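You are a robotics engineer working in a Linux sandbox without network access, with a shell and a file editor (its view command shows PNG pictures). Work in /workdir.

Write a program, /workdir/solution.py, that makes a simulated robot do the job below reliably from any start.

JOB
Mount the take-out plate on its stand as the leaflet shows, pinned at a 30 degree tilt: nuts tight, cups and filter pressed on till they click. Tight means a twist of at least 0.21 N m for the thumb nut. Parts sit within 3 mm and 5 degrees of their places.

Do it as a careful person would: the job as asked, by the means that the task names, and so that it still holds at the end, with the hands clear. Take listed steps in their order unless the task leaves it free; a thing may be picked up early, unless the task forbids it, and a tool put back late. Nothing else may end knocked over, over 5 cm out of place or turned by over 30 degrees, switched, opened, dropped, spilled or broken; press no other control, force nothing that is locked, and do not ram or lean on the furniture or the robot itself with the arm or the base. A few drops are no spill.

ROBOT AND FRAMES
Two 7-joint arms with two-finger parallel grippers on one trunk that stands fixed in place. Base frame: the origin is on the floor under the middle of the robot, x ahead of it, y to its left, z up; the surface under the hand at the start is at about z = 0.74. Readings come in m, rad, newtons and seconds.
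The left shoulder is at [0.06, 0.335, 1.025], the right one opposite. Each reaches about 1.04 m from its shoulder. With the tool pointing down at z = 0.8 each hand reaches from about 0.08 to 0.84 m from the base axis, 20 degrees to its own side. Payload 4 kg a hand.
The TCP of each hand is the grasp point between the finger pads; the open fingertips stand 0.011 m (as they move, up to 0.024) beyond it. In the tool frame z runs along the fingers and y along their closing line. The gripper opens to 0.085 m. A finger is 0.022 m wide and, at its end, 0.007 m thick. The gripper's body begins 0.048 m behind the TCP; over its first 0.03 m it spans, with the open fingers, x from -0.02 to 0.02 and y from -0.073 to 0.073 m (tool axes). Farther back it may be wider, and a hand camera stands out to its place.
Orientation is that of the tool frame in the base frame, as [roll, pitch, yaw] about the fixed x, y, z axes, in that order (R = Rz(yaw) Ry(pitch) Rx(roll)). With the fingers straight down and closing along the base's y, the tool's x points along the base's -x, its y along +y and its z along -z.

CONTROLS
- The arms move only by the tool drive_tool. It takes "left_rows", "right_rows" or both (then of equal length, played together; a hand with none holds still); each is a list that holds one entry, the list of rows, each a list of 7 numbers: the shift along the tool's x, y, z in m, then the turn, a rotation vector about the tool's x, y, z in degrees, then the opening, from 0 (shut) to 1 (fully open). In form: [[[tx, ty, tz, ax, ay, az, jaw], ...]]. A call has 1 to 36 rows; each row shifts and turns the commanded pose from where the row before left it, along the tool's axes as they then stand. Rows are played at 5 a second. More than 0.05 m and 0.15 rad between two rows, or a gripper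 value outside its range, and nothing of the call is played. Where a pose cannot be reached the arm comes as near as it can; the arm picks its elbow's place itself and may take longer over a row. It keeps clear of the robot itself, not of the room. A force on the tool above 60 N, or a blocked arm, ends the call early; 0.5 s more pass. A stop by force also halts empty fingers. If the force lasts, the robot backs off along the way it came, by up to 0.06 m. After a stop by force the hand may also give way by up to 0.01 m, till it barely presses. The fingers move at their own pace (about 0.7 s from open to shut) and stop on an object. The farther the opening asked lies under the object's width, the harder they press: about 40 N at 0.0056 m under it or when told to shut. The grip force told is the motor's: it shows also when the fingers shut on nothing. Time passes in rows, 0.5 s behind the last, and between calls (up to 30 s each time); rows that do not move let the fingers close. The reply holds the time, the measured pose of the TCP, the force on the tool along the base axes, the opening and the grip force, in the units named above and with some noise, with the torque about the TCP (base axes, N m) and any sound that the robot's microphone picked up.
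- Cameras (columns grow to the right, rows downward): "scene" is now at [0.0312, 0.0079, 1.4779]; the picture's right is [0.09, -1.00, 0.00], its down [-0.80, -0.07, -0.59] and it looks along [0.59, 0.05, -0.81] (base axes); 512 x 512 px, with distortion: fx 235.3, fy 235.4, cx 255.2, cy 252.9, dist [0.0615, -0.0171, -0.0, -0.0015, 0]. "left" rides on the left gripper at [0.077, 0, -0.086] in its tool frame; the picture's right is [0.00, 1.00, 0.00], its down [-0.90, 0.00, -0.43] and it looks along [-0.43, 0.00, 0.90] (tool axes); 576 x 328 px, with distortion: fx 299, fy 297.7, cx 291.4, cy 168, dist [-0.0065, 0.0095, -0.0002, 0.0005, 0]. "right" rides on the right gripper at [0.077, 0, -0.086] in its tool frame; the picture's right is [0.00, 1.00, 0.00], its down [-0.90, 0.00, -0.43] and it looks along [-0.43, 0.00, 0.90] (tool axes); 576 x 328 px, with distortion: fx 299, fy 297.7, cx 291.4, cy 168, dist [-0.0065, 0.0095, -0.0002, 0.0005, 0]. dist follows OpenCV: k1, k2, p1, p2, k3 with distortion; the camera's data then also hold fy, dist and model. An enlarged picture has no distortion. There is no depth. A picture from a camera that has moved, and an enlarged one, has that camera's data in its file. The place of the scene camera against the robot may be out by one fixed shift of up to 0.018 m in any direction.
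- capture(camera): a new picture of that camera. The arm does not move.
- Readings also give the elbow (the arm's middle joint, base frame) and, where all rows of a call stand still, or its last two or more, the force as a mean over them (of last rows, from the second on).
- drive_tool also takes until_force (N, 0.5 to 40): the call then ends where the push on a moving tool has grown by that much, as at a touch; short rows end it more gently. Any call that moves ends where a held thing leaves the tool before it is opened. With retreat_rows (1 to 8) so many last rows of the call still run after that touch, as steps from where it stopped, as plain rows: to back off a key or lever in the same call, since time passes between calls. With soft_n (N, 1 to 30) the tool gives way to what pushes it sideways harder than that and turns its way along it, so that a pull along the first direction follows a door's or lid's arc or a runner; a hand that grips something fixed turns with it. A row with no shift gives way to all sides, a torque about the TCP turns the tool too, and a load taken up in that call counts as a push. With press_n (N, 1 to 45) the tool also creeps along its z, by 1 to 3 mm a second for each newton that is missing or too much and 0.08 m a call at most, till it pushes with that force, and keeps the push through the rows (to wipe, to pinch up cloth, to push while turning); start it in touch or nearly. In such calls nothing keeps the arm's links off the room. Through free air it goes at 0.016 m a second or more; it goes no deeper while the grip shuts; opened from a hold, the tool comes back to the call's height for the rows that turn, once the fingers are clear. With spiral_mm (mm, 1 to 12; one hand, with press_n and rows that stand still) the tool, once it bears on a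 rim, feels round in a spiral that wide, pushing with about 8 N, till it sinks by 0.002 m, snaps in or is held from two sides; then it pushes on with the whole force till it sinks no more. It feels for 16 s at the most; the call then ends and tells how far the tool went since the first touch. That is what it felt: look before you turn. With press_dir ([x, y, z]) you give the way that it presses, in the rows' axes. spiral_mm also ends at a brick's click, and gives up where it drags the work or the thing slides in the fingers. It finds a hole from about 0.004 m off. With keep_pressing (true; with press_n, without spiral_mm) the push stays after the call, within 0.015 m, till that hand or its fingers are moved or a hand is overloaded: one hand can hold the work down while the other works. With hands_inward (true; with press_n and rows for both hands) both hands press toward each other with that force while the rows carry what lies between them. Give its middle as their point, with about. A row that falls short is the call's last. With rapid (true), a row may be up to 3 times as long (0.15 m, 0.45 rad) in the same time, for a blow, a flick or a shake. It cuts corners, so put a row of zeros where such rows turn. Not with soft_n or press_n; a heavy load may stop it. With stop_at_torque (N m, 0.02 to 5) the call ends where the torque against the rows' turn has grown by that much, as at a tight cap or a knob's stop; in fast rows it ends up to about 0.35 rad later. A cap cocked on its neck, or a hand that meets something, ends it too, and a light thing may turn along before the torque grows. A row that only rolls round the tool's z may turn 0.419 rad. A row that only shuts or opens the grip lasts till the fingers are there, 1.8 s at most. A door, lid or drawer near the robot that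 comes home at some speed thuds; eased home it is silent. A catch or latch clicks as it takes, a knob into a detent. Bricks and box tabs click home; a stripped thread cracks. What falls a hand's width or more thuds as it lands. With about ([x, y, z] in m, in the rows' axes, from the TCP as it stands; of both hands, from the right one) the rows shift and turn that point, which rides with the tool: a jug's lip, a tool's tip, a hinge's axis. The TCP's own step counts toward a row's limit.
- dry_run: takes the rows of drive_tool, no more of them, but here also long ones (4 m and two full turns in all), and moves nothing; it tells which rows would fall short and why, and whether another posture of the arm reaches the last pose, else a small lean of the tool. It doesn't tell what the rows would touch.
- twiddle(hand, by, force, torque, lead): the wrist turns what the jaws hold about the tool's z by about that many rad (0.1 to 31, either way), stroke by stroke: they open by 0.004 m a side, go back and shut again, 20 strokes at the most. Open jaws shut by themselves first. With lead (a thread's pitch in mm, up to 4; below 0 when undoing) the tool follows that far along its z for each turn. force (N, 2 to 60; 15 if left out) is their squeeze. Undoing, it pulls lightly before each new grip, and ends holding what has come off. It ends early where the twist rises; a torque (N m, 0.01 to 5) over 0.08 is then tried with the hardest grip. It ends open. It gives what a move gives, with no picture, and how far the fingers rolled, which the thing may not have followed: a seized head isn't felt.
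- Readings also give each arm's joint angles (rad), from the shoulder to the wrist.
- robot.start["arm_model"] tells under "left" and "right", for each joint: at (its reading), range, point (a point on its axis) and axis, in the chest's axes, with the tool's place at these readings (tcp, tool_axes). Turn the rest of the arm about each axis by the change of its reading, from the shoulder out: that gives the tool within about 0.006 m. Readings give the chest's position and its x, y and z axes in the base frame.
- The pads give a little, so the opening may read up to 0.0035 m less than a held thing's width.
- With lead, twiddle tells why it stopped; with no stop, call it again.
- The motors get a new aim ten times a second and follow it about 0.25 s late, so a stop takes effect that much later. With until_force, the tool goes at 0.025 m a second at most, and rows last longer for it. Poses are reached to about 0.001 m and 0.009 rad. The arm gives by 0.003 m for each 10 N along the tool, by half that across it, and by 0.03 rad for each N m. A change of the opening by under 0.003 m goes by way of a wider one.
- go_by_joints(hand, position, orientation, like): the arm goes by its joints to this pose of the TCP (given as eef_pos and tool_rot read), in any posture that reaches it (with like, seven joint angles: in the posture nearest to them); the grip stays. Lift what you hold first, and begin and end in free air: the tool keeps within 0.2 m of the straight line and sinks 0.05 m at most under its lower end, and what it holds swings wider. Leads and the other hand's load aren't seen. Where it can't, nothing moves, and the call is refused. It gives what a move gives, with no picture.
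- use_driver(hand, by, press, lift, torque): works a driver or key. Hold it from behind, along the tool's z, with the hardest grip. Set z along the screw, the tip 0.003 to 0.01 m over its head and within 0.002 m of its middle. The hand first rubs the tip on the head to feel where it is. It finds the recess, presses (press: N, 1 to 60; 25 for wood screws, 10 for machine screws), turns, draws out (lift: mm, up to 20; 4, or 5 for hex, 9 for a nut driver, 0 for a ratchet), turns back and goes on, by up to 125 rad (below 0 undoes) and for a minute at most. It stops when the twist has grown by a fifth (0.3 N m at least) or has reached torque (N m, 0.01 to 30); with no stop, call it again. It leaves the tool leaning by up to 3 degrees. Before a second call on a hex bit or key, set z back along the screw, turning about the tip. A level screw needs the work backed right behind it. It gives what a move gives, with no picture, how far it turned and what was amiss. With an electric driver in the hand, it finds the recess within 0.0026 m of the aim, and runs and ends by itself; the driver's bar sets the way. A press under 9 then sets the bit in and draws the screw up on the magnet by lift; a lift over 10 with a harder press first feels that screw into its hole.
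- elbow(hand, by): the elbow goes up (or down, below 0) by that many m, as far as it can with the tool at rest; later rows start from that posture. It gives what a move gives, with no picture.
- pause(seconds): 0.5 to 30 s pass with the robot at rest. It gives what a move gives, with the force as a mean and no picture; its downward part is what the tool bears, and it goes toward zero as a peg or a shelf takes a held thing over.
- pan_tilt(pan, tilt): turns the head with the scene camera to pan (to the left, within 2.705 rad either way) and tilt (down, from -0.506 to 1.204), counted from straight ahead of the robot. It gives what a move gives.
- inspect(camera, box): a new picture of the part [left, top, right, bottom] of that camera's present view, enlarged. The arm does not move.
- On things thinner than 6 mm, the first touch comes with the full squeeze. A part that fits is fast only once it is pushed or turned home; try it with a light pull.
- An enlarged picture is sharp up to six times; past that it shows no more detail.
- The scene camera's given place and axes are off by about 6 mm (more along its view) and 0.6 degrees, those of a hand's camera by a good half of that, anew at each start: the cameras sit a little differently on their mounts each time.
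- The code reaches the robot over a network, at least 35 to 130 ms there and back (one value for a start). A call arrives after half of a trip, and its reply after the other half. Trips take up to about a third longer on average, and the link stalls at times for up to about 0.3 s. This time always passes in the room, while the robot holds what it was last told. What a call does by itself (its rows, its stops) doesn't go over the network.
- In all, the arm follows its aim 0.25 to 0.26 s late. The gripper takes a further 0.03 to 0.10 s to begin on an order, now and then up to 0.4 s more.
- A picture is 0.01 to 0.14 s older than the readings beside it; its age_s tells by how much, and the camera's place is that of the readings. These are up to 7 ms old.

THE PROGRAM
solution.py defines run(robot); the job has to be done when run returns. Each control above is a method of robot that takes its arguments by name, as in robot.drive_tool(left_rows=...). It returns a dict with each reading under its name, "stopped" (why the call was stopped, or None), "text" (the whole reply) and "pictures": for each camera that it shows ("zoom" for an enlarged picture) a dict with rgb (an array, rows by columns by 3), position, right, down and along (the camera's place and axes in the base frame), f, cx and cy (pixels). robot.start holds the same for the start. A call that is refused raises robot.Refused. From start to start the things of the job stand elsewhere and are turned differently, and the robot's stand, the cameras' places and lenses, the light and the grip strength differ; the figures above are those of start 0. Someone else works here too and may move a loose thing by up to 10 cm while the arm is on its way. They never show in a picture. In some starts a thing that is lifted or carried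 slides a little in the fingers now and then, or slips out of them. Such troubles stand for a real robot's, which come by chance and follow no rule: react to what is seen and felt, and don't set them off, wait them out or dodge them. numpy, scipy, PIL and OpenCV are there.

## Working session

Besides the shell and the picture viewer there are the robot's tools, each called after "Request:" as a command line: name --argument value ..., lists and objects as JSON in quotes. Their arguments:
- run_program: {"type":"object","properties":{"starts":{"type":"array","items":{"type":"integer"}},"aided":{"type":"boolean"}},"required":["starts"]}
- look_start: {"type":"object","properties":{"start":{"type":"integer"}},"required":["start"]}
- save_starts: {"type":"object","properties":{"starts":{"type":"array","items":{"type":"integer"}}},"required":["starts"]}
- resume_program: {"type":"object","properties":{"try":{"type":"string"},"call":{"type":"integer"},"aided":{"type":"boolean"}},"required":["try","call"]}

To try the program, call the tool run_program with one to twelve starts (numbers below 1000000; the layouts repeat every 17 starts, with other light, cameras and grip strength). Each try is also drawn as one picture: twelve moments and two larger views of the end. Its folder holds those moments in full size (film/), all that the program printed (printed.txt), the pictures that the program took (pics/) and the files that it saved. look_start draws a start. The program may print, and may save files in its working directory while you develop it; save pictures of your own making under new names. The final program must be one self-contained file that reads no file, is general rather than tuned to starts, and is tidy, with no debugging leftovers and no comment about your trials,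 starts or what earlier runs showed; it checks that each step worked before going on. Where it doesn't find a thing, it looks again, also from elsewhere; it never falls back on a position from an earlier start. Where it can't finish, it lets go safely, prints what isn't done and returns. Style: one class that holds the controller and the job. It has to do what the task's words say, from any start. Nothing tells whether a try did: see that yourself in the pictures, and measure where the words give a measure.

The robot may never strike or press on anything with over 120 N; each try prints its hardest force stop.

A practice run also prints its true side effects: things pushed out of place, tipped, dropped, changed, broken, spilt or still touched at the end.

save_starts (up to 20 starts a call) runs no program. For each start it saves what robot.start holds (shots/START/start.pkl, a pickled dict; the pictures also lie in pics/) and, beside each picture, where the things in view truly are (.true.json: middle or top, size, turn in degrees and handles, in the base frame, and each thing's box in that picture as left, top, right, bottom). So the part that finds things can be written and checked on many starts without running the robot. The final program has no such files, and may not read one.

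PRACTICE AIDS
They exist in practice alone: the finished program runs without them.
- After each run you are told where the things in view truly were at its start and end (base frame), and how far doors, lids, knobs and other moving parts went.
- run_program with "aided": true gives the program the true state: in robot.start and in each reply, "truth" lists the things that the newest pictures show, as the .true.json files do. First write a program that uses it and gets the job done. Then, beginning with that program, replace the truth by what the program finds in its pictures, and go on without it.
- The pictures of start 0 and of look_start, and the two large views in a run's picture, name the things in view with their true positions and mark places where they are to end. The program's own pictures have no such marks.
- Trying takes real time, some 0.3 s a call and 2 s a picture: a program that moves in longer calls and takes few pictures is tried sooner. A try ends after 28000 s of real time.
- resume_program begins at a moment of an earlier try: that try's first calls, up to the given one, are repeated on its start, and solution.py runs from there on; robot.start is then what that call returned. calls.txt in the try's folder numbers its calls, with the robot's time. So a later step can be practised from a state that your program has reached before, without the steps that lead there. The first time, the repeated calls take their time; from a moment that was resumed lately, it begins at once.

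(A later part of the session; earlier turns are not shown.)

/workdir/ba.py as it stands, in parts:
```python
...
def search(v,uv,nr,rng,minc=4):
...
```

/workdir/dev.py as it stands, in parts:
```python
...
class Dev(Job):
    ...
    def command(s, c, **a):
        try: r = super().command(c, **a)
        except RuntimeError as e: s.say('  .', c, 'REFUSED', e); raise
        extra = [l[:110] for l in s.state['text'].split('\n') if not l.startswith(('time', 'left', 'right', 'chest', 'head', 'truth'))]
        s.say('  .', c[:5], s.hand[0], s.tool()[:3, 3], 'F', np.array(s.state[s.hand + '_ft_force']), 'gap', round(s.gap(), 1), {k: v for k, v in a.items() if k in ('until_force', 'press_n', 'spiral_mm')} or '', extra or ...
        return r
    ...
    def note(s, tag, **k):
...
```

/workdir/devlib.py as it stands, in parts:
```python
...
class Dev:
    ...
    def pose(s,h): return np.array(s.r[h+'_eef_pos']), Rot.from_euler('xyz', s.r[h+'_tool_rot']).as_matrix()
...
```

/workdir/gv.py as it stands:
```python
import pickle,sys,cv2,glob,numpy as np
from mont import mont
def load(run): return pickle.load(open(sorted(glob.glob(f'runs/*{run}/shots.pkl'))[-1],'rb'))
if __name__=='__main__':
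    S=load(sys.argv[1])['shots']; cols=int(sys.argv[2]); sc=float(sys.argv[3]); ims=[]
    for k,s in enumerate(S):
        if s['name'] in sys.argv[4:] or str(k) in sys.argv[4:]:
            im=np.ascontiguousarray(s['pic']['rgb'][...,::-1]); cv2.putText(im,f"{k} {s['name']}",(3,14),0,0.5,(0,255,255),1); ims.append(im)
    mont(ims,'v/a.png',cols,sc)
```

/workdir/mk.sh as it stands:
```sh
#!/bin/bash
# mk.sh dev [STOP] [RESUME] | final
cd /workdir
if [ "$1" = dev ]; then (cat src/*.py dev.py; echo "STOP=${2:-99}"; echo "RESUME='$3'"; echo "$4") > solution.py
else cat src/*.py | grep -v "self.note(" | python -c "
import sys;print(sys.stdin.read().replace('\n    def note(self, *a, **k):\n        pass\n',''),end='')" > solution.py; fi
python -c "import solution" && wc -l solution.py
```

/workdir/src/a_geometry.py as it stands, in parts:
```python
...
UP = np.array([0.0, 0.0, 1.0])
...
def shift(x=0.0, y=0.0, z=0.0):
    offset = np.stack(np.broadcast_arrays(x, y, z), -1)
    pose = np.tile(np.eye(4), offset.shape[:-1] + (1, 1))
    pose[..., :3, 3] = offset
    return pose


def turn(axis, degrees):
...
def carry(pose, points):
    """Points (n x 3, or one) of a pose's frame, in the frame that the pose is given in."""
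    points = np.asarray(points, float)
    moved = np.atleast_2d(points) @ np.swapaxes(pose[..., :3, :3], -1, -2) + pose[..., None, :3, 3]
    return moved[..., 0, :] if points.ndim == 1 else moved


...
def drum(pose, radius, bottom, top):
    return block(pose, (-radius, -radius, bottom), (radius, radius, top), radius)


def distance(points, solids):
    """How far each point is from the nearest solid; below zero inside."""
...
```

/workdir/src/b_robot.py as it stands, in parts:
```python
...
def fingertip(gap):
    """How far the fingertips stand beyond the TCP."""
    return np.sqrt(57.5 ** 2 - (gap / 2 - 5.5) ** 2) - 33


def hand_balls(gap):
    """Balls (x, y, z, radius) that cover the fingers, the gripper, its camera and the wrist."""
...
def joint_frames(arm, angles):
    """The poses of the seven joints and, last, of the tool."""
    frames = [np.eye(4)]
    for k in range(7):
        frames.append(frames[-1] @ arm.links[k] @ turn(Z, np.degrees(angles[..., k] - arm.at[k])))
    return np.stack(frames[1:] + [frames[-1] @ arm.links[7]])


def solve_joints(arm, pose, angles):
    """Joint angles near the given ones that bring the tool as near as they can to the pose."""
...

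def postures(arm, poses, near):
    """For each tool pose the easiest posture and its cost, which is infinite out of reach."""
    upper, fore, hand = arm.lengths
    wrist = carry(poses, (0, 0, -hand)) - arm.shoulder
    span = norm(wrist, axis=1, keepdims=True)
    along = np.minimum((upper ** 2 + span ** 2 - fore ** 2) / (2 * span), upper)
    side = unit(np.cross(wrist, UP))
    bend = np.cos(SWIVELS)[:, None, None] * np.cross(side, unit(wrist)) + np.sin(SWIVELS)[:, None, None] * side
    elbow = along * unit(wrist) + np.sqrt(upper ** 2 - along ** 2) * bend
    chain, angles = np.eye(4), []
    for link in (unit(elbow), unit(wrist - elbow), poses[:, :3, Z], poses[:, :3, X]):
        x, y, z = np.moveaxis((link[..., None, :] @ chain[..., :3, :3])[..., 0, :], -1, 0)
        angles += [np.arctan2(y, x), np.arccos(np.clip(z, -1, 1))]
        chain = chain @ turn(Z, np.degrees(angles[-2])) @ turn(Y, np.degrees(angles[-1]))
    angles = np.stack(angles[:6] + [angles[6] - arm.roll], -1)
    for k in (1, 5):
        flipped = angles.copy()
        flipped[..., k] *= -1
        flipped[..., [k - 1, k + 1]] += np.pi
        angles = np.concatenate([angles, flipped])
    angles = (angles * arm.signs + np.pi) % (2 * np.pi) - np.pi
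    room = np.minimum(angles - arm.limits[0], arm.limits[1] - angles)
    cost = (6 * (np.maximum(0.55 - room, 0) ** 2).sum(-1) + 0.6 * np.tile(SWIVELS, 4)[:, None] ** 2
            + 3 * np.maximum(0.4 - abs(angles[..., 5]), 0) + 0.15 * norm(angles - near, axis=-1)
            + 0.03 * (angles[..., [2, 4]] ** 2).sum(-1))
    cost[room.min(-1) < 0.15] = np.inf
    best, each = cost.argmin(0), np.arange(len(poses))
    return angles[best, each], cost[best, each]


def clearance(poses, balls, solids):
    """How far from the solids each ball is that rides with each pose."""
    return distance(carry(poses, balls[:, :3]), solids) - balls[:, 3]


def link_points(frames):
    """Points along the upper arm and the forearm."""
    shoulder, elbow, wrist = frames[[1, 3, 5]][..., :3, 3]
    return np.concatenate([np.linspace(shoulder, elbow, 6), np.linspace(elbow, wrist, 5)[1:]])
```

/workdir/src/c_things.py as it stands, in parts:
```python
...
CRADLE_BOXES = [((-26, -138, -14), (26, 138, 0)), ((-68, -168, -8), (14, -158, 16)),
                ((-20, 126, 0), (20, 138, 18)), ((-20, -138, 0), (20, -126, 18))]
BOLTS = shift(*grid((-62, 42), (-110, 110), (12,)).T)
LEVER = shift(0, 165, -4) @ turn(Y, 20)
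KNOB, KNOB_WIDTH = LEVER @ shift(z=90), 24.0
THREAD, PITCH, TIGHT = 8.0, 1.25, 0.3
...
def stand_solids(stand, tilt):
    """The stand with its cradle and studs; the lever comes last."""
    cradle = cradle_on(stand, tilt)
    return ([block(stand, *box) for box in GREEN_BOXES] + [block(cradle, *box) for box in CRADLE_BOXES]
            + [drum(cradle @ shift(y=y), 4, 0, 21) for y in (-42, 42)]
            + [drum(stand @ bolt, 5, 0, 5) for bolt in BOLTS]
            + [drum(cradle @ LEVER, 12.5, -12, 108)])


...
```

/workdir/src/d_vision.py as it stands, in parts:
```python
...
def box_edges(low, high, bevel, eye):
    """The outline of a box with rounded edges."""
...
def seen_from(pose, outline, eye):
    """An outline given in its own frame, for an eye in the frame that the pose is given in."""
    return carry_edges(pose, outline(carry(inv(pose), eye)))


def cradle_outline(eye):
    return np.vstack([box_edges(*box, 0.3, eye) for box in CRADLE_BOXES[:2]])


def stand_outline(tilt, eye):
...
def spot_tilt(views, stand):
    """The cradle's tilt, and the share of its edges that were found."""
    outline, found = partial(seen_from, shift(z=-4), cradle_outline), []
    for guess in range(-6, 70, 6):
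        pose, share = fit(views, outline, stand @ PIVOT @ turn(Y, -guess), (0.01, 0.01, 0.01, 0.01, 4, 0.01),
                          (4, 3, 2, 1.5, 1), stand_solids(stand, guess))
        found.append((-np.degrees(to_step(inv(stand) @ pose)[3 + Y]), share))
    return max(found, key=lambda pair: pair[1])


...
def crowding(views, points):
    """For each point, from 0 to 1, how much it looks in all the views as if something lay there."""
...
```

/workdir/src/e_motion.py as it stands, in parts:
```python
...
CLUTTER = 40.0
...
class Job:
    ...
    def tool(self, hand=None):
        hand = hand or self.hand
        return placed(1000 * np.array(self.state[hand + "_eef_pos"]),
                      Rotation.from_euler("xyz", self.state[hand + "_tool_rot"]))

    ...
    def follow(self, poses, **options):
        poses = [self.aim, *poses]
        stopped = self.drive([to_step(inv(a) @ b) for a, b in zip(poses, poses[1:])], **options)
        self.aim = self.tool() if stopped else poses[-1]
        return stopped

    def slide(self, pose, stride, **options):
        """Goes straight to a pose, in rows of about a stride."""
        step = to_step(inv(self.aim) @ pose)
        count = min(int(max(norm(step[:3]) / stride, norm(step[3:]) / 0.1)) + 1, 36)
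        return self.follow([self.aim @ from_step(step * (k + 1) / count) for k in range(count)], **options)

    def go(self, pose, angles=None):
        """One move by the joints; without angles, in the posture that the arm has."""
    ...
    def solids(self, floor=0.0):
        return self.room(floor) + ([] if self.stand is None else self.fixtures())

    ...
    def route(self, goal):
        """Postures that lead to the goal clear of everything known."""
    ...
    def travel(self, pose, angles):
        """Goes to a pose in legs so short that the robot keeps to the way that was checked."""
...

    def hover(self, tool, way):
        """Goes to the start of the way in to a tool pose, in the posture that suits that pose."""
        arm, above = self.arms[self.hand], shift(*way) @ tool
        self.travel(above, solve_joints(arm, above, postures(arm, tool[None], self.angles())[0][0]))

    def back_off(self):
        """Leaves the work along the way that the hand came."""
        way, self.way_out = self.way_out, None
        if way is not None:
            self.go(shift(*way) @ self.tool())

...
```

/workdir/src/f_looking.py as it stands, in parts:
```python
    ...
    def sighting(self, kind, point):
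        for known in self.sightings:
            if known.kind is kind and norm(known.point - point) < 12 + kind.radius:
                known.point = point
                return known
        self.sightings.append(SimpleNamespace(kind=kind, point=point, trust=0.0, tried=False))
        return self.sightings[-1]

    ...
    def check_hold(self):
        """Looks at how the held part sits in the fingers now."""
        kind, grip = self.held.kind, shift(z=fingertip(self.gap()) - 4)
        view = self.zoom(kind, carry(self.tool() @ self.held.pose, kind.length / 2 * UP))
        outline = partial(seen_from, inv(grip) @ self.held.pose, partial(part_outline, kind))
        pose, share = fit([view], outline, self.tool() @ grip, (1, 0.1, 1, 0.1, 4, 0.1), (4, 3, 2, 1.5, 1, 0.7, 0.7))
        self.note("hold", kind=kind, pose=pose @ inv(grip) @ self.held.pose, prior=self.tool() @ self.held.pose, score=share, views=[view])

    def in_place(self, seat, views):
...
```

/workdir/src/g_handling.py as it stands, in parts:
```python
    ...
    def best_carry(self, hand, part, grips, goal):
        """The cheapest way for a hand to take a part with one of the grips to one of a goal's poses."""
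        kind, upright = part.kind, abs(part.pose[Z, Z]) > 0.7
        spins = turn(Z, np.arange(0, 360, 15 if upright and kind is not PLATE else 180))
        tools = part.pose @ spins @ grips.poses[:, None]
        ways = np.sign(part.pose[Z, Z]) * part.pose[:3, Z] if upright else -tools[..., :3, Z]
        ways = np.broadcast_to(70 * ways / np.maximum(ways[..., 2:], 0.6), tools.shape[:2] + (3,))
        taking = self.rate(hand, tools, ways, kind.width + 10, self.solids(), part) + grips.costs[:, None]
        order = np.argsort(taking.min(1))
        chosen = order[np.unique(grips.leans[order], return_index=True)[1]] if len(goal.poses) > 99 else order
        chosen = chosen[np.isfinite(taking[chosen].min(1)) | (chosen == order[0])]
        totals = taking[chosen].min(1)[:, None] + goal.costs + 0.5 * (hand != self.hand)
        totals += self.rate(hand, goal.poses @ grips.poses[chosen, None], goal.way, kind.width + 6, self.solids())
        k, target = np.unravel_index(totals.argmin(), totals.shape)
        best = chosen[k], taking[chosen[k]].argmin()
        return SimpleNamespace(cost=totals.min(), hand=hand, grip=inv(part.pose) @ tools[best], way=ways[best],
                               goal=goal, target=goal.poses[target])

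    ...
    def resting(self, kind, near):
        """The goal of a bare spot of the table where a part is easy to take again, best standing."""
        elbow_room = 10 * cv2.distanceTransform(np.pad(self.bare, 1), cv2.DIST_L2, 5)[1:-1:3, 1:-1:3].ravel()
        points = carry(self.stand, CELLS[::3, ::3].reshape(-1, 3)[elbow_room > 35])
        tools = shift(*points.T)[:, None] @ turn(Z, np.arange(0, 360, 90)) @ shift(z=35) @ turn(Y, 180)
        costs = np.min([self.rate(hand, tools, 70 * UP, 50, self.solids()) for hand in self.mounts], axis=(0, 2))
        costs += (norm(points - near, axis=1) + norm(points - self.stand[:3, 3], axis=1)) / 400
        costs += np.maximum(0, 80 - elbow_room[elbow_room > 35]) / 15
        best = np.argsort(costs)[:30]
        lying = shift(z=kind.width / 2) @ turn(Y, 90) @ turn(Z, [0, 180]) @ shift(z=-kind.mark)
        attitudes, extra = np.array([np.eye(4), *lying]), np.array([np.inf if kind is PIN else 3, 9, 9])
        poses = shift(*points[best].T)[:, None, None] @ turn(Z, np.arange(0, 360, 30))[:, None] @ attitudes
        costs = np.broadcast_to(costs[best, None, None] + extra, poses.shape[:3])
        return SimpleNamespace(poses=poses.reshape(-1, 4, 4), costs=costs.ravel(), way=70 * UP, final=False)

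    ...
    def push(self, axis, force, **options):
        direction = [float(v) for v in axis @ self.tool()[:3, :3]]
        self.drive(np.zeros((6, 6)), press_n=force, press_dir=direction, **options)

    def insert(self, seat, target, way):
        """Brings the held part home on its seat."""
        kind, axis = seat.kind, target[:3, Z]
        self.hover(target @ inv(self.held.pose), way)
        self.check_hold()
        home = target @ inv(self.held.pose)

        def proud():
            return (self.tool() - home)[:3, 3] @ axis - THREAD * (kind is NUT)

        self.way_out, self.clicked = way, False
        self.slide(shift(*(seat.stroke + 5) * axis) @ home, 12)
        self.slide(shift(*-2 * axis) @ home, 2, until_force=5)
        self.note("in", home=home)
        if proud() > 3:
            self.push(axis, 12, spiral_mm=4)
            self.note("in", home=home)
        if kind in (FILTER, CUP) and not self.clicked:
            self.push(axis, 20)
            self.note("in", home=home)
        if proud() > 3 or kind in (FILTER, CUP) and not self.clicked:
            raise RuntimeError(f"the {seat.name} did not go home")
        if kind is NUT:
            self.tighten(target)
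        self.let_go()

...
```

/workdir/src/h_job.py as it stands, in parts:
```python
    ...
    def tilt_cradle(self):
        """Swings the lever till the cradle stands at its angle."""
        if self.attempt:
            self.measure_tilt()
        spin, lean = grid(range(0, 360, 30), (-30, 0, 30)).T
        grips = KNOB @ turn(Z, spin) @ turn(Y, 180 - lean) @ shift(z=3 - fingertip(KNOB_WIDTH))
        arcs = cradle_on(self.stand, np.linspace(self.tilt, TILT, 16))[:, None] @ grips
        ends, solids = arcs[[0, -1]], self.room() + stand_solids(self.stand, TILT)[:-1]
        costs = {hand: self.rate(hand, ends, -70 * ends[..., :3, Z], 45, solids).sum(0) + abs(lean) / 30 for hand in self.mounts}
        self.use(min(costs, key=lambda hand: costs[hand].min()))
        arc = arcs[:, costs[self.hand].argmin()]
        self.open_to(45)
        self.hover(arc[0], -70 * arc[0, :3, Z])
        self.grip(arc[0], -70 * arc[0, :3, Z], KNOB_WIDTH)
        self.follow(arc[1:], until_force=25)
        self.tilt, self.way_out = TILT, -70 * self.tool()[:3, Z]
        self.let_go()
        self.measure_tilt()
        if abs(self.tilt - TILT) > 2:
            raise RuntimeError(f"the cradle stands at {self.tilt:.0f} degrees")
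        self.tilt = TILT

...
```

View /workdir/v/a.png

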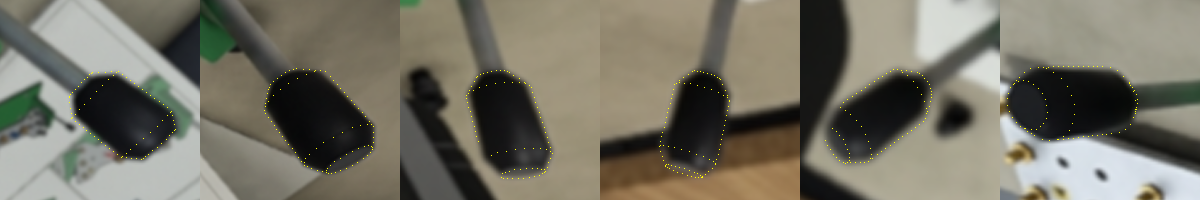

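```bash
cd /workdir; cat > ed.py <<'E'
import glob
def rep(old,new,count=1):
    hits=[f for f in sorted(glob.glob('/workdir/src/*.py')) if old in open(f).read()]
    assert len(hits)==1 or (count==0 and hits),(hits,old[:80])
    for f in hits:
        s=open(f).read(); assert count==0 or s.count(old)==count,(s.count(old),old[:80]); open(f,'w').write(s.replace(old,new))
def fn(name,new):
    """replace a whole function or method"""
    import re
    for f in sorted(glob.glob('/workdir/src/*.py')):
        s=open(f).read(); m=re.search(r'^( *)def '+name+r'\(.*\n(?:(?:\1 +.*)?\n)*',s,re.M)
        if m:
            t=m.group(0); tail=t[len(t.rstrip('\n')):]
            open(f,'w').write(s[:m.start()]+(new.strip('\n')+tail if new.strip() else '')+s[m.end():]); return
    raise KeyError(name)
E
python - <<'E'
from ed import *
rep("@ turn(Y, 20)\nKNOB, KNOB_WIDTH = LEVER @ shift(z=90), 24.0","@ turn(Y, 18)\nKNOB, KNOB_WIDTH = ((80, 6), (87, 11.5), (111, 11.5), (118, 7.5)), 24.0")
rep("12.5, -12, 108)","12.5, -12, 119)")
rep("grips = KNOB @ turn(Z, spin) @ turn(Y, 180 - lean) @ shift(z=3 - fingertip(KNOB_WIDTH))","grips = LEVER @ shift(z=92) @ turn(Z, spin) @ turn(Y, 180 - lean) @ shift(z=-fingertip(KNOB_WIDTH))")
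fn('cradle_outline','''
def cradle_outline(eye):
    return np.vstack([box_edges(*box, 0.3, eye) for box in CRADLE_BOXES[:2]] + [seen_from(LEVER, partial(revolved, KNOB), eye)])
''')
rep("(4, 3, 2, 1.5, 1), stand_solids(stand, guess))","(6, 4, 3, 2, 1.5, 1), stand_solids(stand, guess)[:-1])")
rep('''def postures(arm, poses, near):
    """For each tool pose the easiest posture and its cost, which is infinite out of reach."""''','''def postures(arm, poses, near, tie):
    """For each tool pose the easiest posture, tied so strongly to a near one, and its cost, infinite out of reach."""''')
rep('''+ 0.15 * norm(angles - near, axis=-1)
            + 0.03 * (angles[..., [2, 4]] ** 2).sum(-1))''','''+ 0.08 * (angles[..., [2, 4]] ** 2).sum(-1)
            + tie * norm((angles - near) * (1, 1, 1, 1, 1, 1, 0.5), axis=-1))''')
fn('effort','''
    def effort(self, hand, tools, loaded=None):
        """Postures for tool poses and their costs; a hand keeps near the posture in which it took its load.

        After a setback chance has a say, so that other ways are tried.
        """
        near, tie = (self.angles(hand), 0.2) if loaded is None else (loaded, 1.0)
        angles, cost = postures(self.arms[hand], tools, near, tie)
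        cost[distance(link_points(joint_frames(self.arms[hand], angles)), self.room(CLUTTER)).min(0) < 80] = np.inf
        return angles, cost + 0.6 * self.attempt * self.dice.random(len(cost))
''')
fn('hover','''
    def hover(self, tool, way):
        """Goes to the start of the way in to a tool pose, in the posture that suits that pose."""
        above, angles = shift(*way) @ tool, self.effort(self.hand, tool[None], self.angles() if self.held else None)[0]
        angles = solve_joints(self.arms[self.hand], above, angles[0])
        if self.held:
            self.convey(above, angles)
        else:
            self.travel(above, angles)
''')
rep('''    def hover(self''','''    def convey(self, pose, angles):
        """Takes a load to a pose at a gentle pace."""
        legs = [self.angles()] + self.route(angles)
        tools = joint_frames(self.arms[self.hand], np.vstack([np.linspace(a, b, 300) for a, b in zip(legs, legs[1:])]))[7]
        steps = np.diff(tools, axis=0)
        rows = np.cumsum(np.maximum(norm(steps[:, :3, 3], axis=1) / 28, norm(steps[:, :3, :3], axis=(1, 2)) / 0.17))
        path = [*tools[np.searchsorted(rows, np.arange(0.5, rows[-1]))], pose]
        for first in range(0, len(path), 36):
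            if stopped := self.follow(path[first:first + 36]):
                raise RuntimeError(f"the arm did not arrive ({stopped})")
        self.go(pose, angles if norm(self.tool() - pose) > 5 else None)

    def hover(self''')
fn('rate','''
    def rate(self, hand, tools, ways, gap, solids, part=None, loaded=None):
        """Postures and costs for working at tool poses, coming and going along the ways; minds what lies round a part."""
        balls, costs = hand_balls(gap) * (1, 1, 1, 1.1), np.full(tools.shape[:-2], np.inf)
        angles = np.zeros(costs.shape + (7,))
        path = shift(*np.moveaxis(np.multiply.outer([0, 0.3, 1], np.broadcast_to(ways, costs.shape + (3,))), -1, 0)) @ tools
        keep = clearance(tools, balls, solids[:1]).min(-1) > 1.2
        if keep.any():
            angles[keep], cost = self.effort(hand, tools[keep], None if loaded is None else (angles + loaded)[keep])
            costs[keep] = 0.6 * cost + 0.3 * self.effort(hand, path[-1, keep], angles[keep])[1]
        keep = np.isfinite(costs)
        if keep.any():
            room = clearance(path[:, keep], balls, solids).min(0)
            costs[keep] += np.where(room.min(-1) > 1.2, np.maximum(6 + balls[:, 3] / 3 - room, 0).sum(-1) / 25, np.inf)
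        if keep.any() and part:
            others = [drum(shift(*seen.point), seen.kind.radius + 6, -40, 20) for seen in self.sightings
                      if seen.trust > 0.5 and norm(seen.point - part.sighting.point) > seen.kind.radius + 25]
            costs[keep] += np.maximum(0, -clearance(path[:, keep], balls, others).min((0, 2))) / 2
            lowest = carry(path[:2, keep], balls[:, :3]) - balls[:, 3:] * UP
            costs[keep] += crowding(part.frames, lowest).mean(0) @ (0.4 + balls[:, 3] / 10)
        return angles, costs
''')
rep('''        taking = self.rate(hand, tools, ways, kind.width + 10, self.solids(), part) + grips.costs[:, None]
''','''        angles, taking = self.rate(hand, tools, ways, kind.width + 10, self.solids(), part)
        taking += grips.costs[:, None]
''')
rep('''        totals += self.rate(hand, goal.poses @ grips.poses[chosen, None], goal.way, kind.width + 6, self.solids())
''','''        totals += self.rate(hand, goal.poses @ grips.poses[chosen, None], goal.way, kind.width + 6, self.solids(),
                            loaded=angles[chosen, taking[chosen].argmin(1), None])[1]
''')
rep("70 * UP, 50, self.solids()) for hand","70 * UP, 50, self.solids())[1] for hand")
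rep("45, solids).sum(0)","45, solids)[1].sum(0)")
rep("for v in axis @ self.tool()","for v in -axis @ self.tool()")
rep('''        if proud() > 3:
            self.push(axis, 12, spiral_mm=4)''','''        if 2 < proud() < seat.stroke - 4:
            self.slide(shift(*-(proud() + 3) * axis) @ self.aim, 2, until_force=14)
            self.note("in", home=home)
        if proud() > 3:
            self.push(axis, 12, spiral_mm=4)''')
rep('''        self.note("hold", kind=kind, pose=pose @ inv(grip) @ self.held.pose, prior=self.tool() @ self.held.pose, score=share, views=[view])
''','''        self.note("hold", kind=kind, pose=pose @ inv(grip) @ self.held.pose, prior=self.tool() @ self.held.pose, score=share, views=[view])
''')
E
sed -i "s/s.say('  .', c, 'REFUSED', e)/s.say('  .', c, 'REFUSED', e, s.angles(), np.array(a.get('like', [])), 1e3 * np.array(a.get('position', [])))/" dev.py
./mk.sh dev; python t_plan.py 5 | head -20
```

```text
1456 solution.py
Traceback (most recent call last):
  File "/workdir/t_plan.py", line 9, in <module>
    t=[t for t in D['things'] if t['name']=='leaflet'][0]; j.leaflet=shift(t['centre'][0]*1e3,t['centre'][1]*1e3,740)@turn(Z,t['yaw']+90)@shift(-96)
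      ~~~~~~~~~~~~~~~~~~~~~~~~~~~~~~~~~~~~~~~~~~~~~~~~^^^
IndexError: list index out of range
```

Request:
run_program --starts '[0,1,5,11,2,7]' --aided true

```text
start 0: the program ran to its end; ended at 1341 s after 504 calls; force stops 0; side effects: tp cup0 is still touched; picture: runs/013_start0/film.png
truly, at the start (base frame, m): take-out plate middle [0.491, 0.375, 0.763], turned 102.0 degrees; locating dowel middle [0.438, -0.393, 0.757], turned 22.0 degrees; locating dowel middle [0.72, -0.21, 0.757], turned -126.0 degrees; index pin middle [0.507, -0.297, 0.75], turned 154.0 degrees; bellows cup middle [0.623, 0.387, 0.763], turned -90.0 degrees; bellows cup middle [0.734, 0.405, 0.75], turned 96.0 degrees; bellows cup middle [0.656, 0.307, 0.763], turned 101.0 degrees; bellows cup middle [0.808, 0.242, 0.753], turned 85.0 degrees; bellows cup middle [0.602, 0.225, 0.75], turned 9.0 degrees; bellows cup middle [0.693, 0.19, 0.753], turned 159.0 degrees; thumb nut middle [0.614, -0.265, 0.748], turned 172.0 degrees; thumb nut middle [0.726, -0.449, 0.748], turned -11.0 degrees; vacuum filter middle [0.541, -0.427, 0.754], turned -139.0 degrees; tilt cradle middle [0.6, 0.002, 0.833], turned to -0.0 degrees (shut 0.0, open 60.0); plate rest middle [0.504, 0.343, 0.746], turned -90.0 degrees
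truly, at the end (base frame, m): take-out plate middle [0.596, 0.001, 0.841], turned -90.0 degrees; index pin middle [0.552, -0.17, 0.807], turned 8.0 degrees; bellows cup middle [0.624, 0.386, 0.773], turned -88.0 degrees; bellows cup middle [0.734, 0.405, 0.75], turned 96.0 degrees; bellows cup middle [0.589, 0.104, 0.853], turned -169.0 degrees; bellows cup middle [0.808, 0.242, 0.753], turned 85.0 degrees; bellows cup middle [0.602, 0.225, 0.75], turned 9.0 degrees; bellows cup middle [0.693, 0.19, 0.753], turned 159.0 degrees; thumb nut middle [0.594, 0.042, 0.846], turned -172.0 degrees; thumb nut middle [0.594, -0.042, 0.846], turned -35.0 degrees; vacuum filter middle [0.588, 0.001, 0.854], turned 160.0 degrees; cup board middle [0.654, 0.327, 0.749], turned -90.0 degrees; plate rest middle [0.504, 0.343, 0.746], turned -90.0 degrees; tilt cradle middle [0.601, 0.002, 0.833], turned to 30.0 degrees (shut 0.0, open 60.0)
truly, parts that move: tilt cradle turns from 0 (shut) to 60 (open) degrees: -0 at the start, -0 to 30.1 on the way, 30 at the end
Setback: the cradle stands at 32 degrees.
Setback: no loose plate is to be seen.
Setback: no loose plate is to be seen.
Setback: the rear left cup did not go home.
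Setback: the rear left cup did not go home.
Setback: something is in the way of the cup.
Setback: something is in the way of the cup.
Setback: something is in the way of the cup.
Setback: something is in the way of the cup.
Giving up: there were too many setbacks.
Setback: something is in the way of the cup.
Setback: something is in the way of the cup.
Setback: something is in the way of the cup.
Setback: something is in the way of the cup.
Setback: something is in the way of the cup.
Setback: something is in the way of the cup.
Not done: rear left cup, front left cup, middle right cup, rear right cup, front right cup.

start 1: the program ran to its end; ended at 287 s after 139 calls; force stops 0; side effects: tp pin is still touched; picture: runs/013_start1/film.png
truly, at the start (base frame, m): take-out plate middle [0.393, 0.389, 0.762], turned 91.0 degrees; locating dowel middle [0.678, -0.211, 0.757], turned -74.0 degrees; locating dowel middle [0.538, -0.253, 0.757], turned 62.0 degrees; index pin middle [0.435, -0.26, 0.75], turned -174.0 degrees; bellows cup middle [0.61, 0.477, 0.753], turned 99.0 degrees; bellows cup middle [0.673, 0.427, 0.753], turned 40.0 degrees; bellows cup middle [0.52, 0.375, 0.753], turned -139.0 degrees; bellows cup middle [0.689, 0.354, 0.753], turned 176.0 degrees; bellows cup middle [0.517, 0.284, 0.753], turned 125.0 degrees; bellows cup middle [0.635, 0.26, 0.763], turned -90.0 degrees; thumb nut middle [0.482, -0.392, 0.748], turned -78.0 degrees; thumb nut middle [0.597, -0.477, 0.748], turned 10.0 degrees; vacuum filter middle [0.447, -0.445, 0.754], turned -91.0 degrees; plate rest middle [0.435, 0.33, 0.746], turned -90.0 degrees; tilt cradle middle [0.55, 0.002, 0.833], turned to -0.0 degrees (shut 0.0, open 60.0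); cup board middle [0.605, 0.32, 0.749], turned -90.0 degrees
truly, at the end (base frame, m): take-out plate middle [0.393, 0.389, 0.762], turned 91.0 degrees; locating dowel middle [0.678, -0.211, 0.757], turned -74.0 degrees; locating dowel middle [0.538, -0.253, 0.757], turned 62.0 degrees; index pin middle [0.13, -0.334, 0.828], turned -179.0 degrees; bellows cup middle [0.61, 0.477, 0.753], turned 99.0 degrees; bellows cup middle [0.673, 0.427, 0.753], turned 40.0 degrees; bellows cup middle [0.52, 0.375, 0.753], turned -139.0 degrees; bellows cup middle [0.689, 0.354, 0.753], turned 176.0 degrees; bellows cup middle [0.517, 0.284, 0.753], turned 125.0 degrees; bellows cup middle [0.635, 0.26, 0.763], turned -90.0 degrees; thumb nut middle [0.482, -0.392, 0.748], turned -78.0 degrees; thumb nut middle [0.597, -0.477, 0.748], turned 10.0 degrees; vacuum filter middle [0.447, -0.445, 0.754], turned -91.0 degrees
truly, parts that move: tilt cradle turns from 0 (shut) to 60 (open) degrees: -0 at the start, -0 to 30.2 on the way, 30.1 at the end
Setback: the cradle stands at 32 degrees.
Setback: the cradle stands at 34 degrees.
Setback: there is no clear way for the arm.
Setback: the robot refused a move (row 22 steps farther than a row can; nothing moved).
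Setback: the robot refused a move (row 8 steps farther than a row can; nothing moved).
Setback: the robot refused a move (row 1 steps farther than a row can; nothing moved).
Setback: the robot refused a move (row 1 steps farther than a row can; nothing moved).
Setback: the robot refused a move (row 1 steps farther than a row can; nothing moved).
Giving up: there were too many setbacks.
Setback: the robot refused a move (row 1 steps farther than a row can; nothing moved).
Setback: the robot refused a move (row 1 steps farther than a row can; nothing moved).
Setback: the robot refused a move (row 1 steps farther than a row can; nothing moved).
Setback: the robot refused a move (row 1 steps farther than a row can; nothing moved).
Setback: the robot refused a move (row 1 steps farther than a row can; nothing moved).
Setback: the robot refused a move (row 1 steps farther than a row can; nothing moved).
Not done: index pin, plate, left thumb nut, right thumb nut, left dowel, right dowel, filter, middle left cup, rear left cup, front left cup, middle right cup, rear right cup, front right cup.

start 5: the program ran to its end; ended at 391 s after 176 calls; force stops 0; side effects: none; picture: runs/013_start5/film.png
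truly, at the start (base frame, m): take-out plate middle [0.16, 0.605, 0.763], turned -21.0 degrees; locating dowel middle [0.477, 0.295, 0.757], turned 136.0 degrees; index pin middle [0.658, 0.286, 0.75], turned -91.0 degrees; bellows cup middle [0.256, 0.69, 0.753], turned 143.0 degrees; bellows cup middle [0.248, 0.858, 0.753], turned 30.0 degrees; bellows cup middle [0.308, 0.635, 0.753], turned -170.0 degrees; bellows cup middle [0.335, 0.738, 0.763], turned 92.0 degrees; bellows cup middle [0.361, 0.555, 0.753], turned -71.0 degrees; bellows cup middle [0.526, 0.711, 0.753], turned 172.0 degrees; thumb nut middle [0.693, 0.206, 0.748], turned 26.0 degrees; thumb nut middle [0.918, 0.232, 0.748], turned 151.0 degrees; vacuum filter middle [0.744, 0.098, 0.754], turned -161.0 degrees; plate rest middle [0.168, 0.623, 0.746], turned -35.0 degrees; cup board middle [0.343, 0.725, 0.749], turned -45.0 degrees
truly, at the end (base frame, m): take-out plate middle [0.16, 0.605, 0.763], turned -21.0 degrees; locating dowel middle [0.712, 0.356, 0.757], turned 8.0 degrees; locating dowel middle [0.477, 0.295, 0.757], turned 136.0 degrees; index pin middle [0.66, 0.285, 0.75], turned -87.0 degrees; bellows cup middle [0.256, 0.69, 0.753], turned 143.0 degrees; bellows cup middle [0.308, 0.635, 0.753], turned -170.0 degrees; bellows cup middle [0.335, 0.738, 0.763], turned 92.0 degrees; bellows cup middle [0.361, 0.555, 0.753], turned -71.0 degrees; thumb nut middle [0.693, 0.206, 0.748], turned 26.0 degrees; thumb nut middle [0.918, 0.232, 0.748], turned 151.0 degrees; vacuum filter middle [0.744, 0.098, 0.754], turned -161.0 degrees; cup board middle [0.343, 0.725, 0.749], turned -45.0 degrees
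truly, parts that move: tilt cradle turns from 0 (shut) to 60 (open) degrees: -0 at the start, -0 to 30.1 on the way, 30.1 at the end
Setback: the robot refused a move (row 7 steps farther than a row can; nothing moved).
Setback: the robot refused a move (row 32 steps farther than a row can; nothing moved).
Setback: the arm did not arrive (stopped in row 30 (left hand): the arm was blocked; the commanded pose is now the measured one).
Setback: the robot refused a move (row 33 steps farther than a row can; nothing moved).
Setback: the robot refused a move (row 32 steps farther than a row can; nothing moved).
Setback: the robot refused a move (row 7 steps farther than a row can; nothing moved).
Giving up: there were too many setbacks.
Not done: index pin, plate, left thumb nut, right thumb nut, left dowel, right dowel, filter, middle left cup, rear left cup, front left cup, middle right cup, rear right cup, front right cup.

start 11: the program ran to its end; ended at 2255 s after 858 calls; force stops 0; side effects: none; picture: runs/013_start11/film.png
truly, at the start (base frame, m): take-out plate middle [0.495, 0.302, 0.763], turned -83.0 degrees; locating dowel middle [0.458, -0.087, 0.757], turned 164.0 degrees; locating dowel middle [0.583, -0.413, 0.757], turned 42.0 degrees; index pin middle [0.457, -0.185, 0.75], turned 148.0 degrees; bellows cup middle [0.577, 0.491, 0.753], turned -74.0 degrees; bellows cup middle [0.639, 0.466, 0.753], turned -41.0 degrees; bellows cup middle [0.555, 0.329, 0.753], turned 19.0 degrees; bellows cup middle [0.78, 0.326, 0.75], turned 59.0 degrees; bellows cup middle [0.633, 0.27, 0.763], turned -139.0 degrees; bellows cup middle [0.727, 0.159, 0.753], turned -4.0 degrees; thumb nut middle [0.535, -0.284, 0.748], turned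 -52.0 degrees; thumb nut middle [0.756, -0.41, 0.748], turned 40.0 degrees; vacuum filter middle [0.438, -0.313, 0.754], turned 79.0 degrees; tilt cradle middle [0.6, 0.002, 0.833], turned to -0.0 degrees (shut 0.0, open 60.0); plate rest middle [0.484, 0.325, 0.746], turned -72.0 degrees; cup board middle [0.655, 0.32, 0.749], turned -90.0 degrees
truly, at the end (base frame, m): take-out plate middle [0.596, 0.0, 0.841], turned -90.0 degrees; locating dowel middle [0.439, -0.092, 0.747], turned 109.0 degrees; index pin middle [0.552, -0.171, 0.807], turned 9.0 degrees; bellows cup middle [0.577, 0.491, 0.753], turned -74.0 degrees; bellows cup middle [0.639, 0.466, 0.753], turned -41.0 degrees; bellows cup middle [0.555, 0.329, 0.753], turned 19.0 degrees; bellows cup middle [0.78, 0.326, 0.75], turned 59.0 degrees; bellows cup middle [0.633, 0.27, 0.763], turned -139.0 degrees; bellows cup middle [0.727, 0.159, 0.753], turned -4.0 degrees; thumb nut middle [0.594, 0.042, 0.846], turned -155.0 degrees; thumb nut middle [0.594, -0.042, 0.846], turned -71.0 degrees; vacuum filter middle [0.438, -0.313, 0.754], turned 79.0 degrees
truly, parts that move: tilt cradle turns from 0 (shut) to 60 (open) degrees: -0 at the start, -0 to 30 on the way, 30 at the end
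Setback: the robot refused a move (row 15 steps farther than a row can; nothing moved).
Setback: the robot refused a move (row 19 steps farther than a row can; nothing moved).
Setback: the robot refused a move (row 3 steps farther than a row can; nothing moved).
Setback: the robot refused a move (row 22 steps farther than a row can; nothing moved).
Setback: the arm did not arrive (stopped in row 8 (left hand): the held thing left the tool; the commanded pose is now the measured one).
Setback: the left dowel did not go home.
Setback: the arm did not arrive (stopped in row 2 (right hand): the held thing left the tool; the commanded pose is now the measured one).
Setback: the dowel is no longer where it was.
Setback: the dowel is no longer where it was.
Setback: the dowel is no longer where it was.
Setback: the robot refused a move (row 3 steps farther than a row can; nothing moved).
Setback: the dowel is no longer where it was.
Setback: the dowel is no longer where it was.
Giving up: there were too many setbacks.
Not done: right dowel, filter, middle left cup, rear left cup, front left cup, middle right cup, rear right cup, front right cup.

start 2: the program ran to its end; ended at 425 s after 189 calls; force stops 0; side effects: none; picture: runs/013_start2/film.png
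truly, at the start (base frame, m): take-out plate middle [0.607, -0.17, 0.763], turned -134.0 degrees; locating dowel middle [0.29, -0.888, 0.757], turned -179.0 degrees; index pin middle [0.319, -0.603, 0.75], turned 145.0 degrees; bellows cup middle [0.783, -0.13, 0.753], turned 14.0 degrees; bellows cup middle [0.797, -0.285, 0.763], turned 154.0 degrees; bellows cup middle [0.699, -0.428, 0.753], turned 52.0 degrees; bellows cup middle [0.823, -0.499, 0.753], turned 87.0 degrees; bellows cup middle [0.664, -0.454, 0.753], turned -15.0 degrees; bellows cup middle [0.726, -0.393, 0.763], turned 36.0 degrees; thumb nut middle [0.385, -0.743, 0.748], turned 145.0 degrees; vacuum filter middle [0.149, -0.603, 0.754], turned -122.0 degrees; tilt cradle middle [0.496, -0.494, 0.833], turned to -0.0 degrees (shut 0.0, open 60.0); plate rest middle [0.607, -0.17, 0.746], turned -134.0 degrees
truly, at the end (base frame, m): take-out plate middle [0.607, -0.17, 0.763], turned -134.0 degrees; locating dowel middle [0.29, -0.888, 0.757], turned -179.0 degrees; index pin middle [0.317, -0.61, 0.75], turned 142.0 degrees; bellows cup middle [0.783, -0.13, 0.753], turned 14.0 degrees; bellows cup middle [0.797, -0.285, 0.763], turned 154.0 degrees; bellows cup middle [0.699, -0.428, 0.753], turned 52.0 degrees; bellows cup middle [0.823, -0.499, 0.753], turned 87.0 degrees; bellows cup middle [0.664, -0.454, 0.753], turned -15.0 degrees; bellows cup middle [0.726, -0.393, 0.763], turned 36.0 degrees; thumb nut middle [0.385, -0.743, 0.748], turned 145.0 degrees; vacuum filter middle [0.149, -0.603, 0.754], turned -122.0 degrees; dowel holder middle [0.29, -0.785, 0.752], turned -135.0 degrees
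truly, parts that move: tilt cradle turns from 0 (shut) to 60 (open) degrees: -0 at the start, -0 to 30 on the way, 29.9 at the end
Setback: the arm did not arrive (stopped in row 35 (right hand): the arm was blocked; the commanded pose is now the measured one).
Setback: the arm did not arrive (stopped in row 35 (right hand): the arm was blocked (forearm on something outside); the commanded pose is now the measured one).
Setback: the robot refused a move (row 35 steps farther than a row can; nothing moved).
Setback: the robot refused a move (row 9 steps farther than a row can; nothing moved).
Setback: the robot refused a move (row 31 steps farther than a row can; nothing moved).
Setback: the robot refused a move (row 36 steps farther than a row can; nothing moved).
Giving up: there were too many setbacks.
Not done: index pin, plate, left thumb nut, right thumb nut, left dowel, right dowel, filter, middle left cup, rear left cup, front left cup, middle right cup, rear right cup, front right cup.

start 7: the program ran to its end; ended at 362 s after 171 calls; force stops 0; side effects: none; picture: runs/013_start7/film.png
truly, at the start (base frame, m): take-out plate middle [0.475, 0.448, 0.763], turned -98.0 degrees; locating dowel middle [0.618, -0.146, 0.757], turned 175.0 degrees; locating dowel middle [0.806, -0.238, 0.757], turned 119.0 degrees; index pin middle [0.464, -0.097, 0.75], turned -160.0 degrees; bellows cup middle [0.634, 0.565, 0.753], turned -130.0 degrees; bellows cup middle [0.839, 0.464, 0.753], turned -60.0 degrees; bellows cup middle [0.592, 0.402, 0.763], turned 152.0 degrees; bellows cup middle [0.758, 0.439, 0.75], turned 73.0 degrees; bellows cup middle [0.629, 0.364, 0.763], turned 43.0 degrees; bellows cup middle [0.744, 0.348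, 0.753], turned -56.0 degrees; thumb nut middle [0.558, -0.097, 0.748], turned 144.0 degrees; thumb nut middle [0.574, -0.241, 0.748], turned -3.0 degrees; vacuum filter middle [0.573, -0.312, 0.754], turned 4.0 degrees; plate rest middle [0.475, 0.448, 0.746], turned -98.0 degrees; cup board middle [0.638, 0.393, 0.749], turned -83.0 degrees; tilt cradle middle [0.6, 0.102, 0.833], turned to -0.0 degrees (shut 0.0, open 60.0)
truly, at the end (base frame, m): take-out plate middle [0.475, 0.448, 0.763], turned -98.0 degrees; locating dowel middle [0.618, -0.146, 0.757], turned 175.0 degrees; locating dowel middle [0.806, -0.238, 0.757], turned 119.0 degrees; index pin middle [0.465, -0.099, 0.75], turned -161.0 degrees; bellows cup middle [0.634, 0.565, 0.753], turned -130.0 degrees; bellows cup middle [0.592, 0.402, 0.763], turned 152.0 degrees; bellows cup middle [0.758, 0.439, 0.75], turned 73.0 degrees; bellows cup middle [0.629, 0.364, 0.763], turned 43.0 degrees; thumb nut middle [0.558, -0.097, 0.748], turned 144.0 degrees; thumb nut middle [0.574, -0.241, 0.748], turned -3.0 degrees; vacuum filter middle [0.573, -0.312, 0.754], turned 4.0 degrees
truly, parts that move: tilt cradle turns from 0 (shut) to 60 (open) degrees: -0 at the start, -0 to 30.2 on the way, 30.2 at the end
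Setback: the robot refused a move (row 16 steps farther than a row can; nothing moved).
Setback: the robot refused a move (row 36 steps farther than a row can; nothing moved).
Setback: there is no clear way for the arm.
Setback: there is no clear way for the arm.
Setback: the robot refused a move (row 26 steps farther than a row can; nothing moved).
Setback: there is no clear way for the arm.
Giving up: there were too many setbacks.
Not done: index pin, plate, left thumb nut, right thumb nut, left dowel, right dowel, filter, middle left cup, rear left cup, front left cup, middle right cup, rear right cup, front right cup.
```

```bash
cd /workdir; cat > lg.sh <<'E'
#!/bin/bash
# lg.sh run from to [all]
f=$(ls -d /workdir/runs/*$1 | tail -1)/log.txt
awk -v a=$2 -v b=$3 '{n=substr($1,2)+0} n>=a && n<=b' $f | if [ -z "$4" ]; then grep -v "s   \. "; else cat; fi | sed -e 's/the force on the tool changed.*/FORCE/' -e 's/; the commanded pose.*//' -e 's/  */ /g' -e 's/\[ /[/g' -e 's/ \]/]/g' -e 's/np.float64//g' -e 's/ (\(left\|right\) hand)//' | cut -c1-190
E
chmod +x lg.sh; grep -n "STEP" runs/013_start0/log.txt | cut -c1-80 | tail -9; n=$(grep "STEP 12" runs/013_start0/log.txt | cut -d' ' -f1 | tr -d '#'); ./lg.sh 013_start0 $((n+12)) $((n+48)) all | grep -v go_by
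```

```text
75:#78 184s STEP 6 mount ['plate'] real 160 cpu 11
126:#153 319s STEP 7 mount ['left thumb nut'] real 277 cpu 18
163:#186 550s STEP 8 mount ['right thumb nut'] real 505 cpu 21
195:#214 766s STEP 9 mount ['left dowel'] real 697 cpu 24
230:#256 860s STEP 10 mount ['right dowel'] real 787 cpu 34
292:#353 1050s STEP 11 mount ['filter'] real 967 cpu 65
315:#376 1089s STEP 12 mount ['middle left cup'] real 1000 cpu 68
343:#403 1144s STEP 13 mount ['rear left cup'] real 1046 cpu 73
419:#474 1302s STEP 14 park [] real 1206 cpu 84
#388 1116s . drive l [190.1 669.9 1139.7] F [0.6 0.3 0.5] gap 30.1 
#390 1120s again cup S [56.3 306.6 24.5] tilt 0.0 score 1.47 moved [0.1 -0.7 0. 0. 0. 0.] err [0.2 -0.2 0.5] truetilt 0 priorerr [0. 0.5 0.5] 
#391 1122s . drive l [655.8 306.5 819.8] F [-0.3 0.6 0.] gap 30.1 
#392 1124s . drive l [655.5 306.8 785.] F [0.5 -0.3 -0.4] gap 30.1 {'until_force': 6} 
#393 1125s . drive l [655.5 306.8 785.] F [-0.6 0.1 0.5] gap 19.8 
#394 1127s . drive l [655.6 306.4 856.2] F [0.2 0.5 -1.5] gap 19.8 
#395 1132s . drive l [550.7 102.9 919.5] F [-0.8 -1.4 0.7] gap 19.8 
#397 1133s hold cup S [-37.8 102.4 161.9] tilt 30.2 score 0.67 moved [-0.1 -0.1 -0.4 0. 0.1 -0.] err [0.6 -0. 0.2] truetilt 30 priorerr [0.7 -0.1 -0.2] 
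#398 1134s . drive l [569.4 102.3 884.1] F [-0.2 0.3 0.3] gap 19.8 
#399 1136s . drive l [575.1 103.1 876.3] F [-0.2 1.9 -0.7] gap 19.8 {'until_force': 5} ['stopped in row 7: FORCE
#399 1136s in [0.4 -0.4 -6.1 -0. 0.2 0.1] 
#400 1141s . drive l [577.6 103.5 872.] F [-0.7 1.3 -1.3] gap 19.8 {'press_n': 12, 'spiral_mm': 4} ['the left tool went since the first touch: [0.0022, 0.0003, -0.0039]', 'heard: snap', 'sto
#400 1141s in [0.8 -0.5 -1.1 -0.2 -0.2 0.3] clicked
#401 1142s . drive l [577.6 103.4 872.] F [-1. 0. 0.3] gap 26.1 
#403 1144s seated cup S [-11.2 103.9 114.1] tilt 30.0 score 0.65 moved [-0.2 0.9 0.7 0.1 0. 0.] err [-0.2 0. 0.1] truetilt 30 priorerr [0.3 -0.8 -0.4] 
#403 1144s STEP 13 mount ['rear left cup'] real 1046 cpu 73
#406 1152s . drive l [621.4 400.3 866.4] F [-0.5 -0.2 0.3] gap 85.3 
#411 1160s examine cup S [23.5 386.8 24.5] tilt 0.0 score 1.45 err [0.4 -0. 0.5] truetilt 0 
#411 1160s plan left final [inf 3.6] lean 15 part in tool [4.8 0. 34.2]
#412 1165s . drive l [637.9 376. 866.6] F [1.1 -0.3 -0.2] gap 29.6 
#414 1167s again cup S [24.1 386.4 24.5] tilt 0.0 score 1.54 moved [0.6 -0.4 -0. 0. 0. -0.] err [0.9 -0.4 0.5] truetilt 0 priorerr [0.4 -0. 0.5] 
#415 1169s . drive l [628.1 387.2 819.5] F [-0.2 0. 0.2] gap 29.6 
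#416 1171s . drive l [628.8 387.8 784.8] F [-0.1 -0.2 -0.7] gap 29.6 {'until_force': 6} 
#417 1172s . drive l [628.7 387.7 784.6] F [0.1 -0.1 -0.1] gap 21.5 
#418 1174s . drive l [627.7 386.9 854.7] F [0.5 -1. 0.8] gap 21.5 
#419 1181s . drive l [577.8 104.8 933.8] F [-0.2 -0.2 0.3] gap 21.5 
#421 1181s hold cup S [-7.7 102.1 178.9] tilt 30.4 score 0.55 moved [-0.6 -0.1 -0.3 -0. 0.3 -0.] err [-0. 0.4 0.2] truetilt 30 priorerr [0.4 0.3 -0.2] 
#422 1183s . drive l [596.5 100.1 904.5] F [-2.9 -6.5 8.8] gap 21.5 
#423 1184s . drive l [596.9 100.1 903.6] F [-0.2 -1.6 0.9] gap 21.5 {'until_force': 5} ['stopped in row 3: FORCE
#423 1184s in [-8.6 -4.1 -17.6 -0.9 -0. 0.9] 
#424 1193s . drive l [603.7 92.5 886.9] F [0.7 1. 0.5] gap 21.5 {'press_n': 12, 'spiral_mm': 4} ['the left tool went since the first touch: [0.0035, -0.0055, -0.0125]', 'stopped in row 6: it
#424 1193s in [-5.6 -12. 0.1 -1.1 1.1 3.9] 
```

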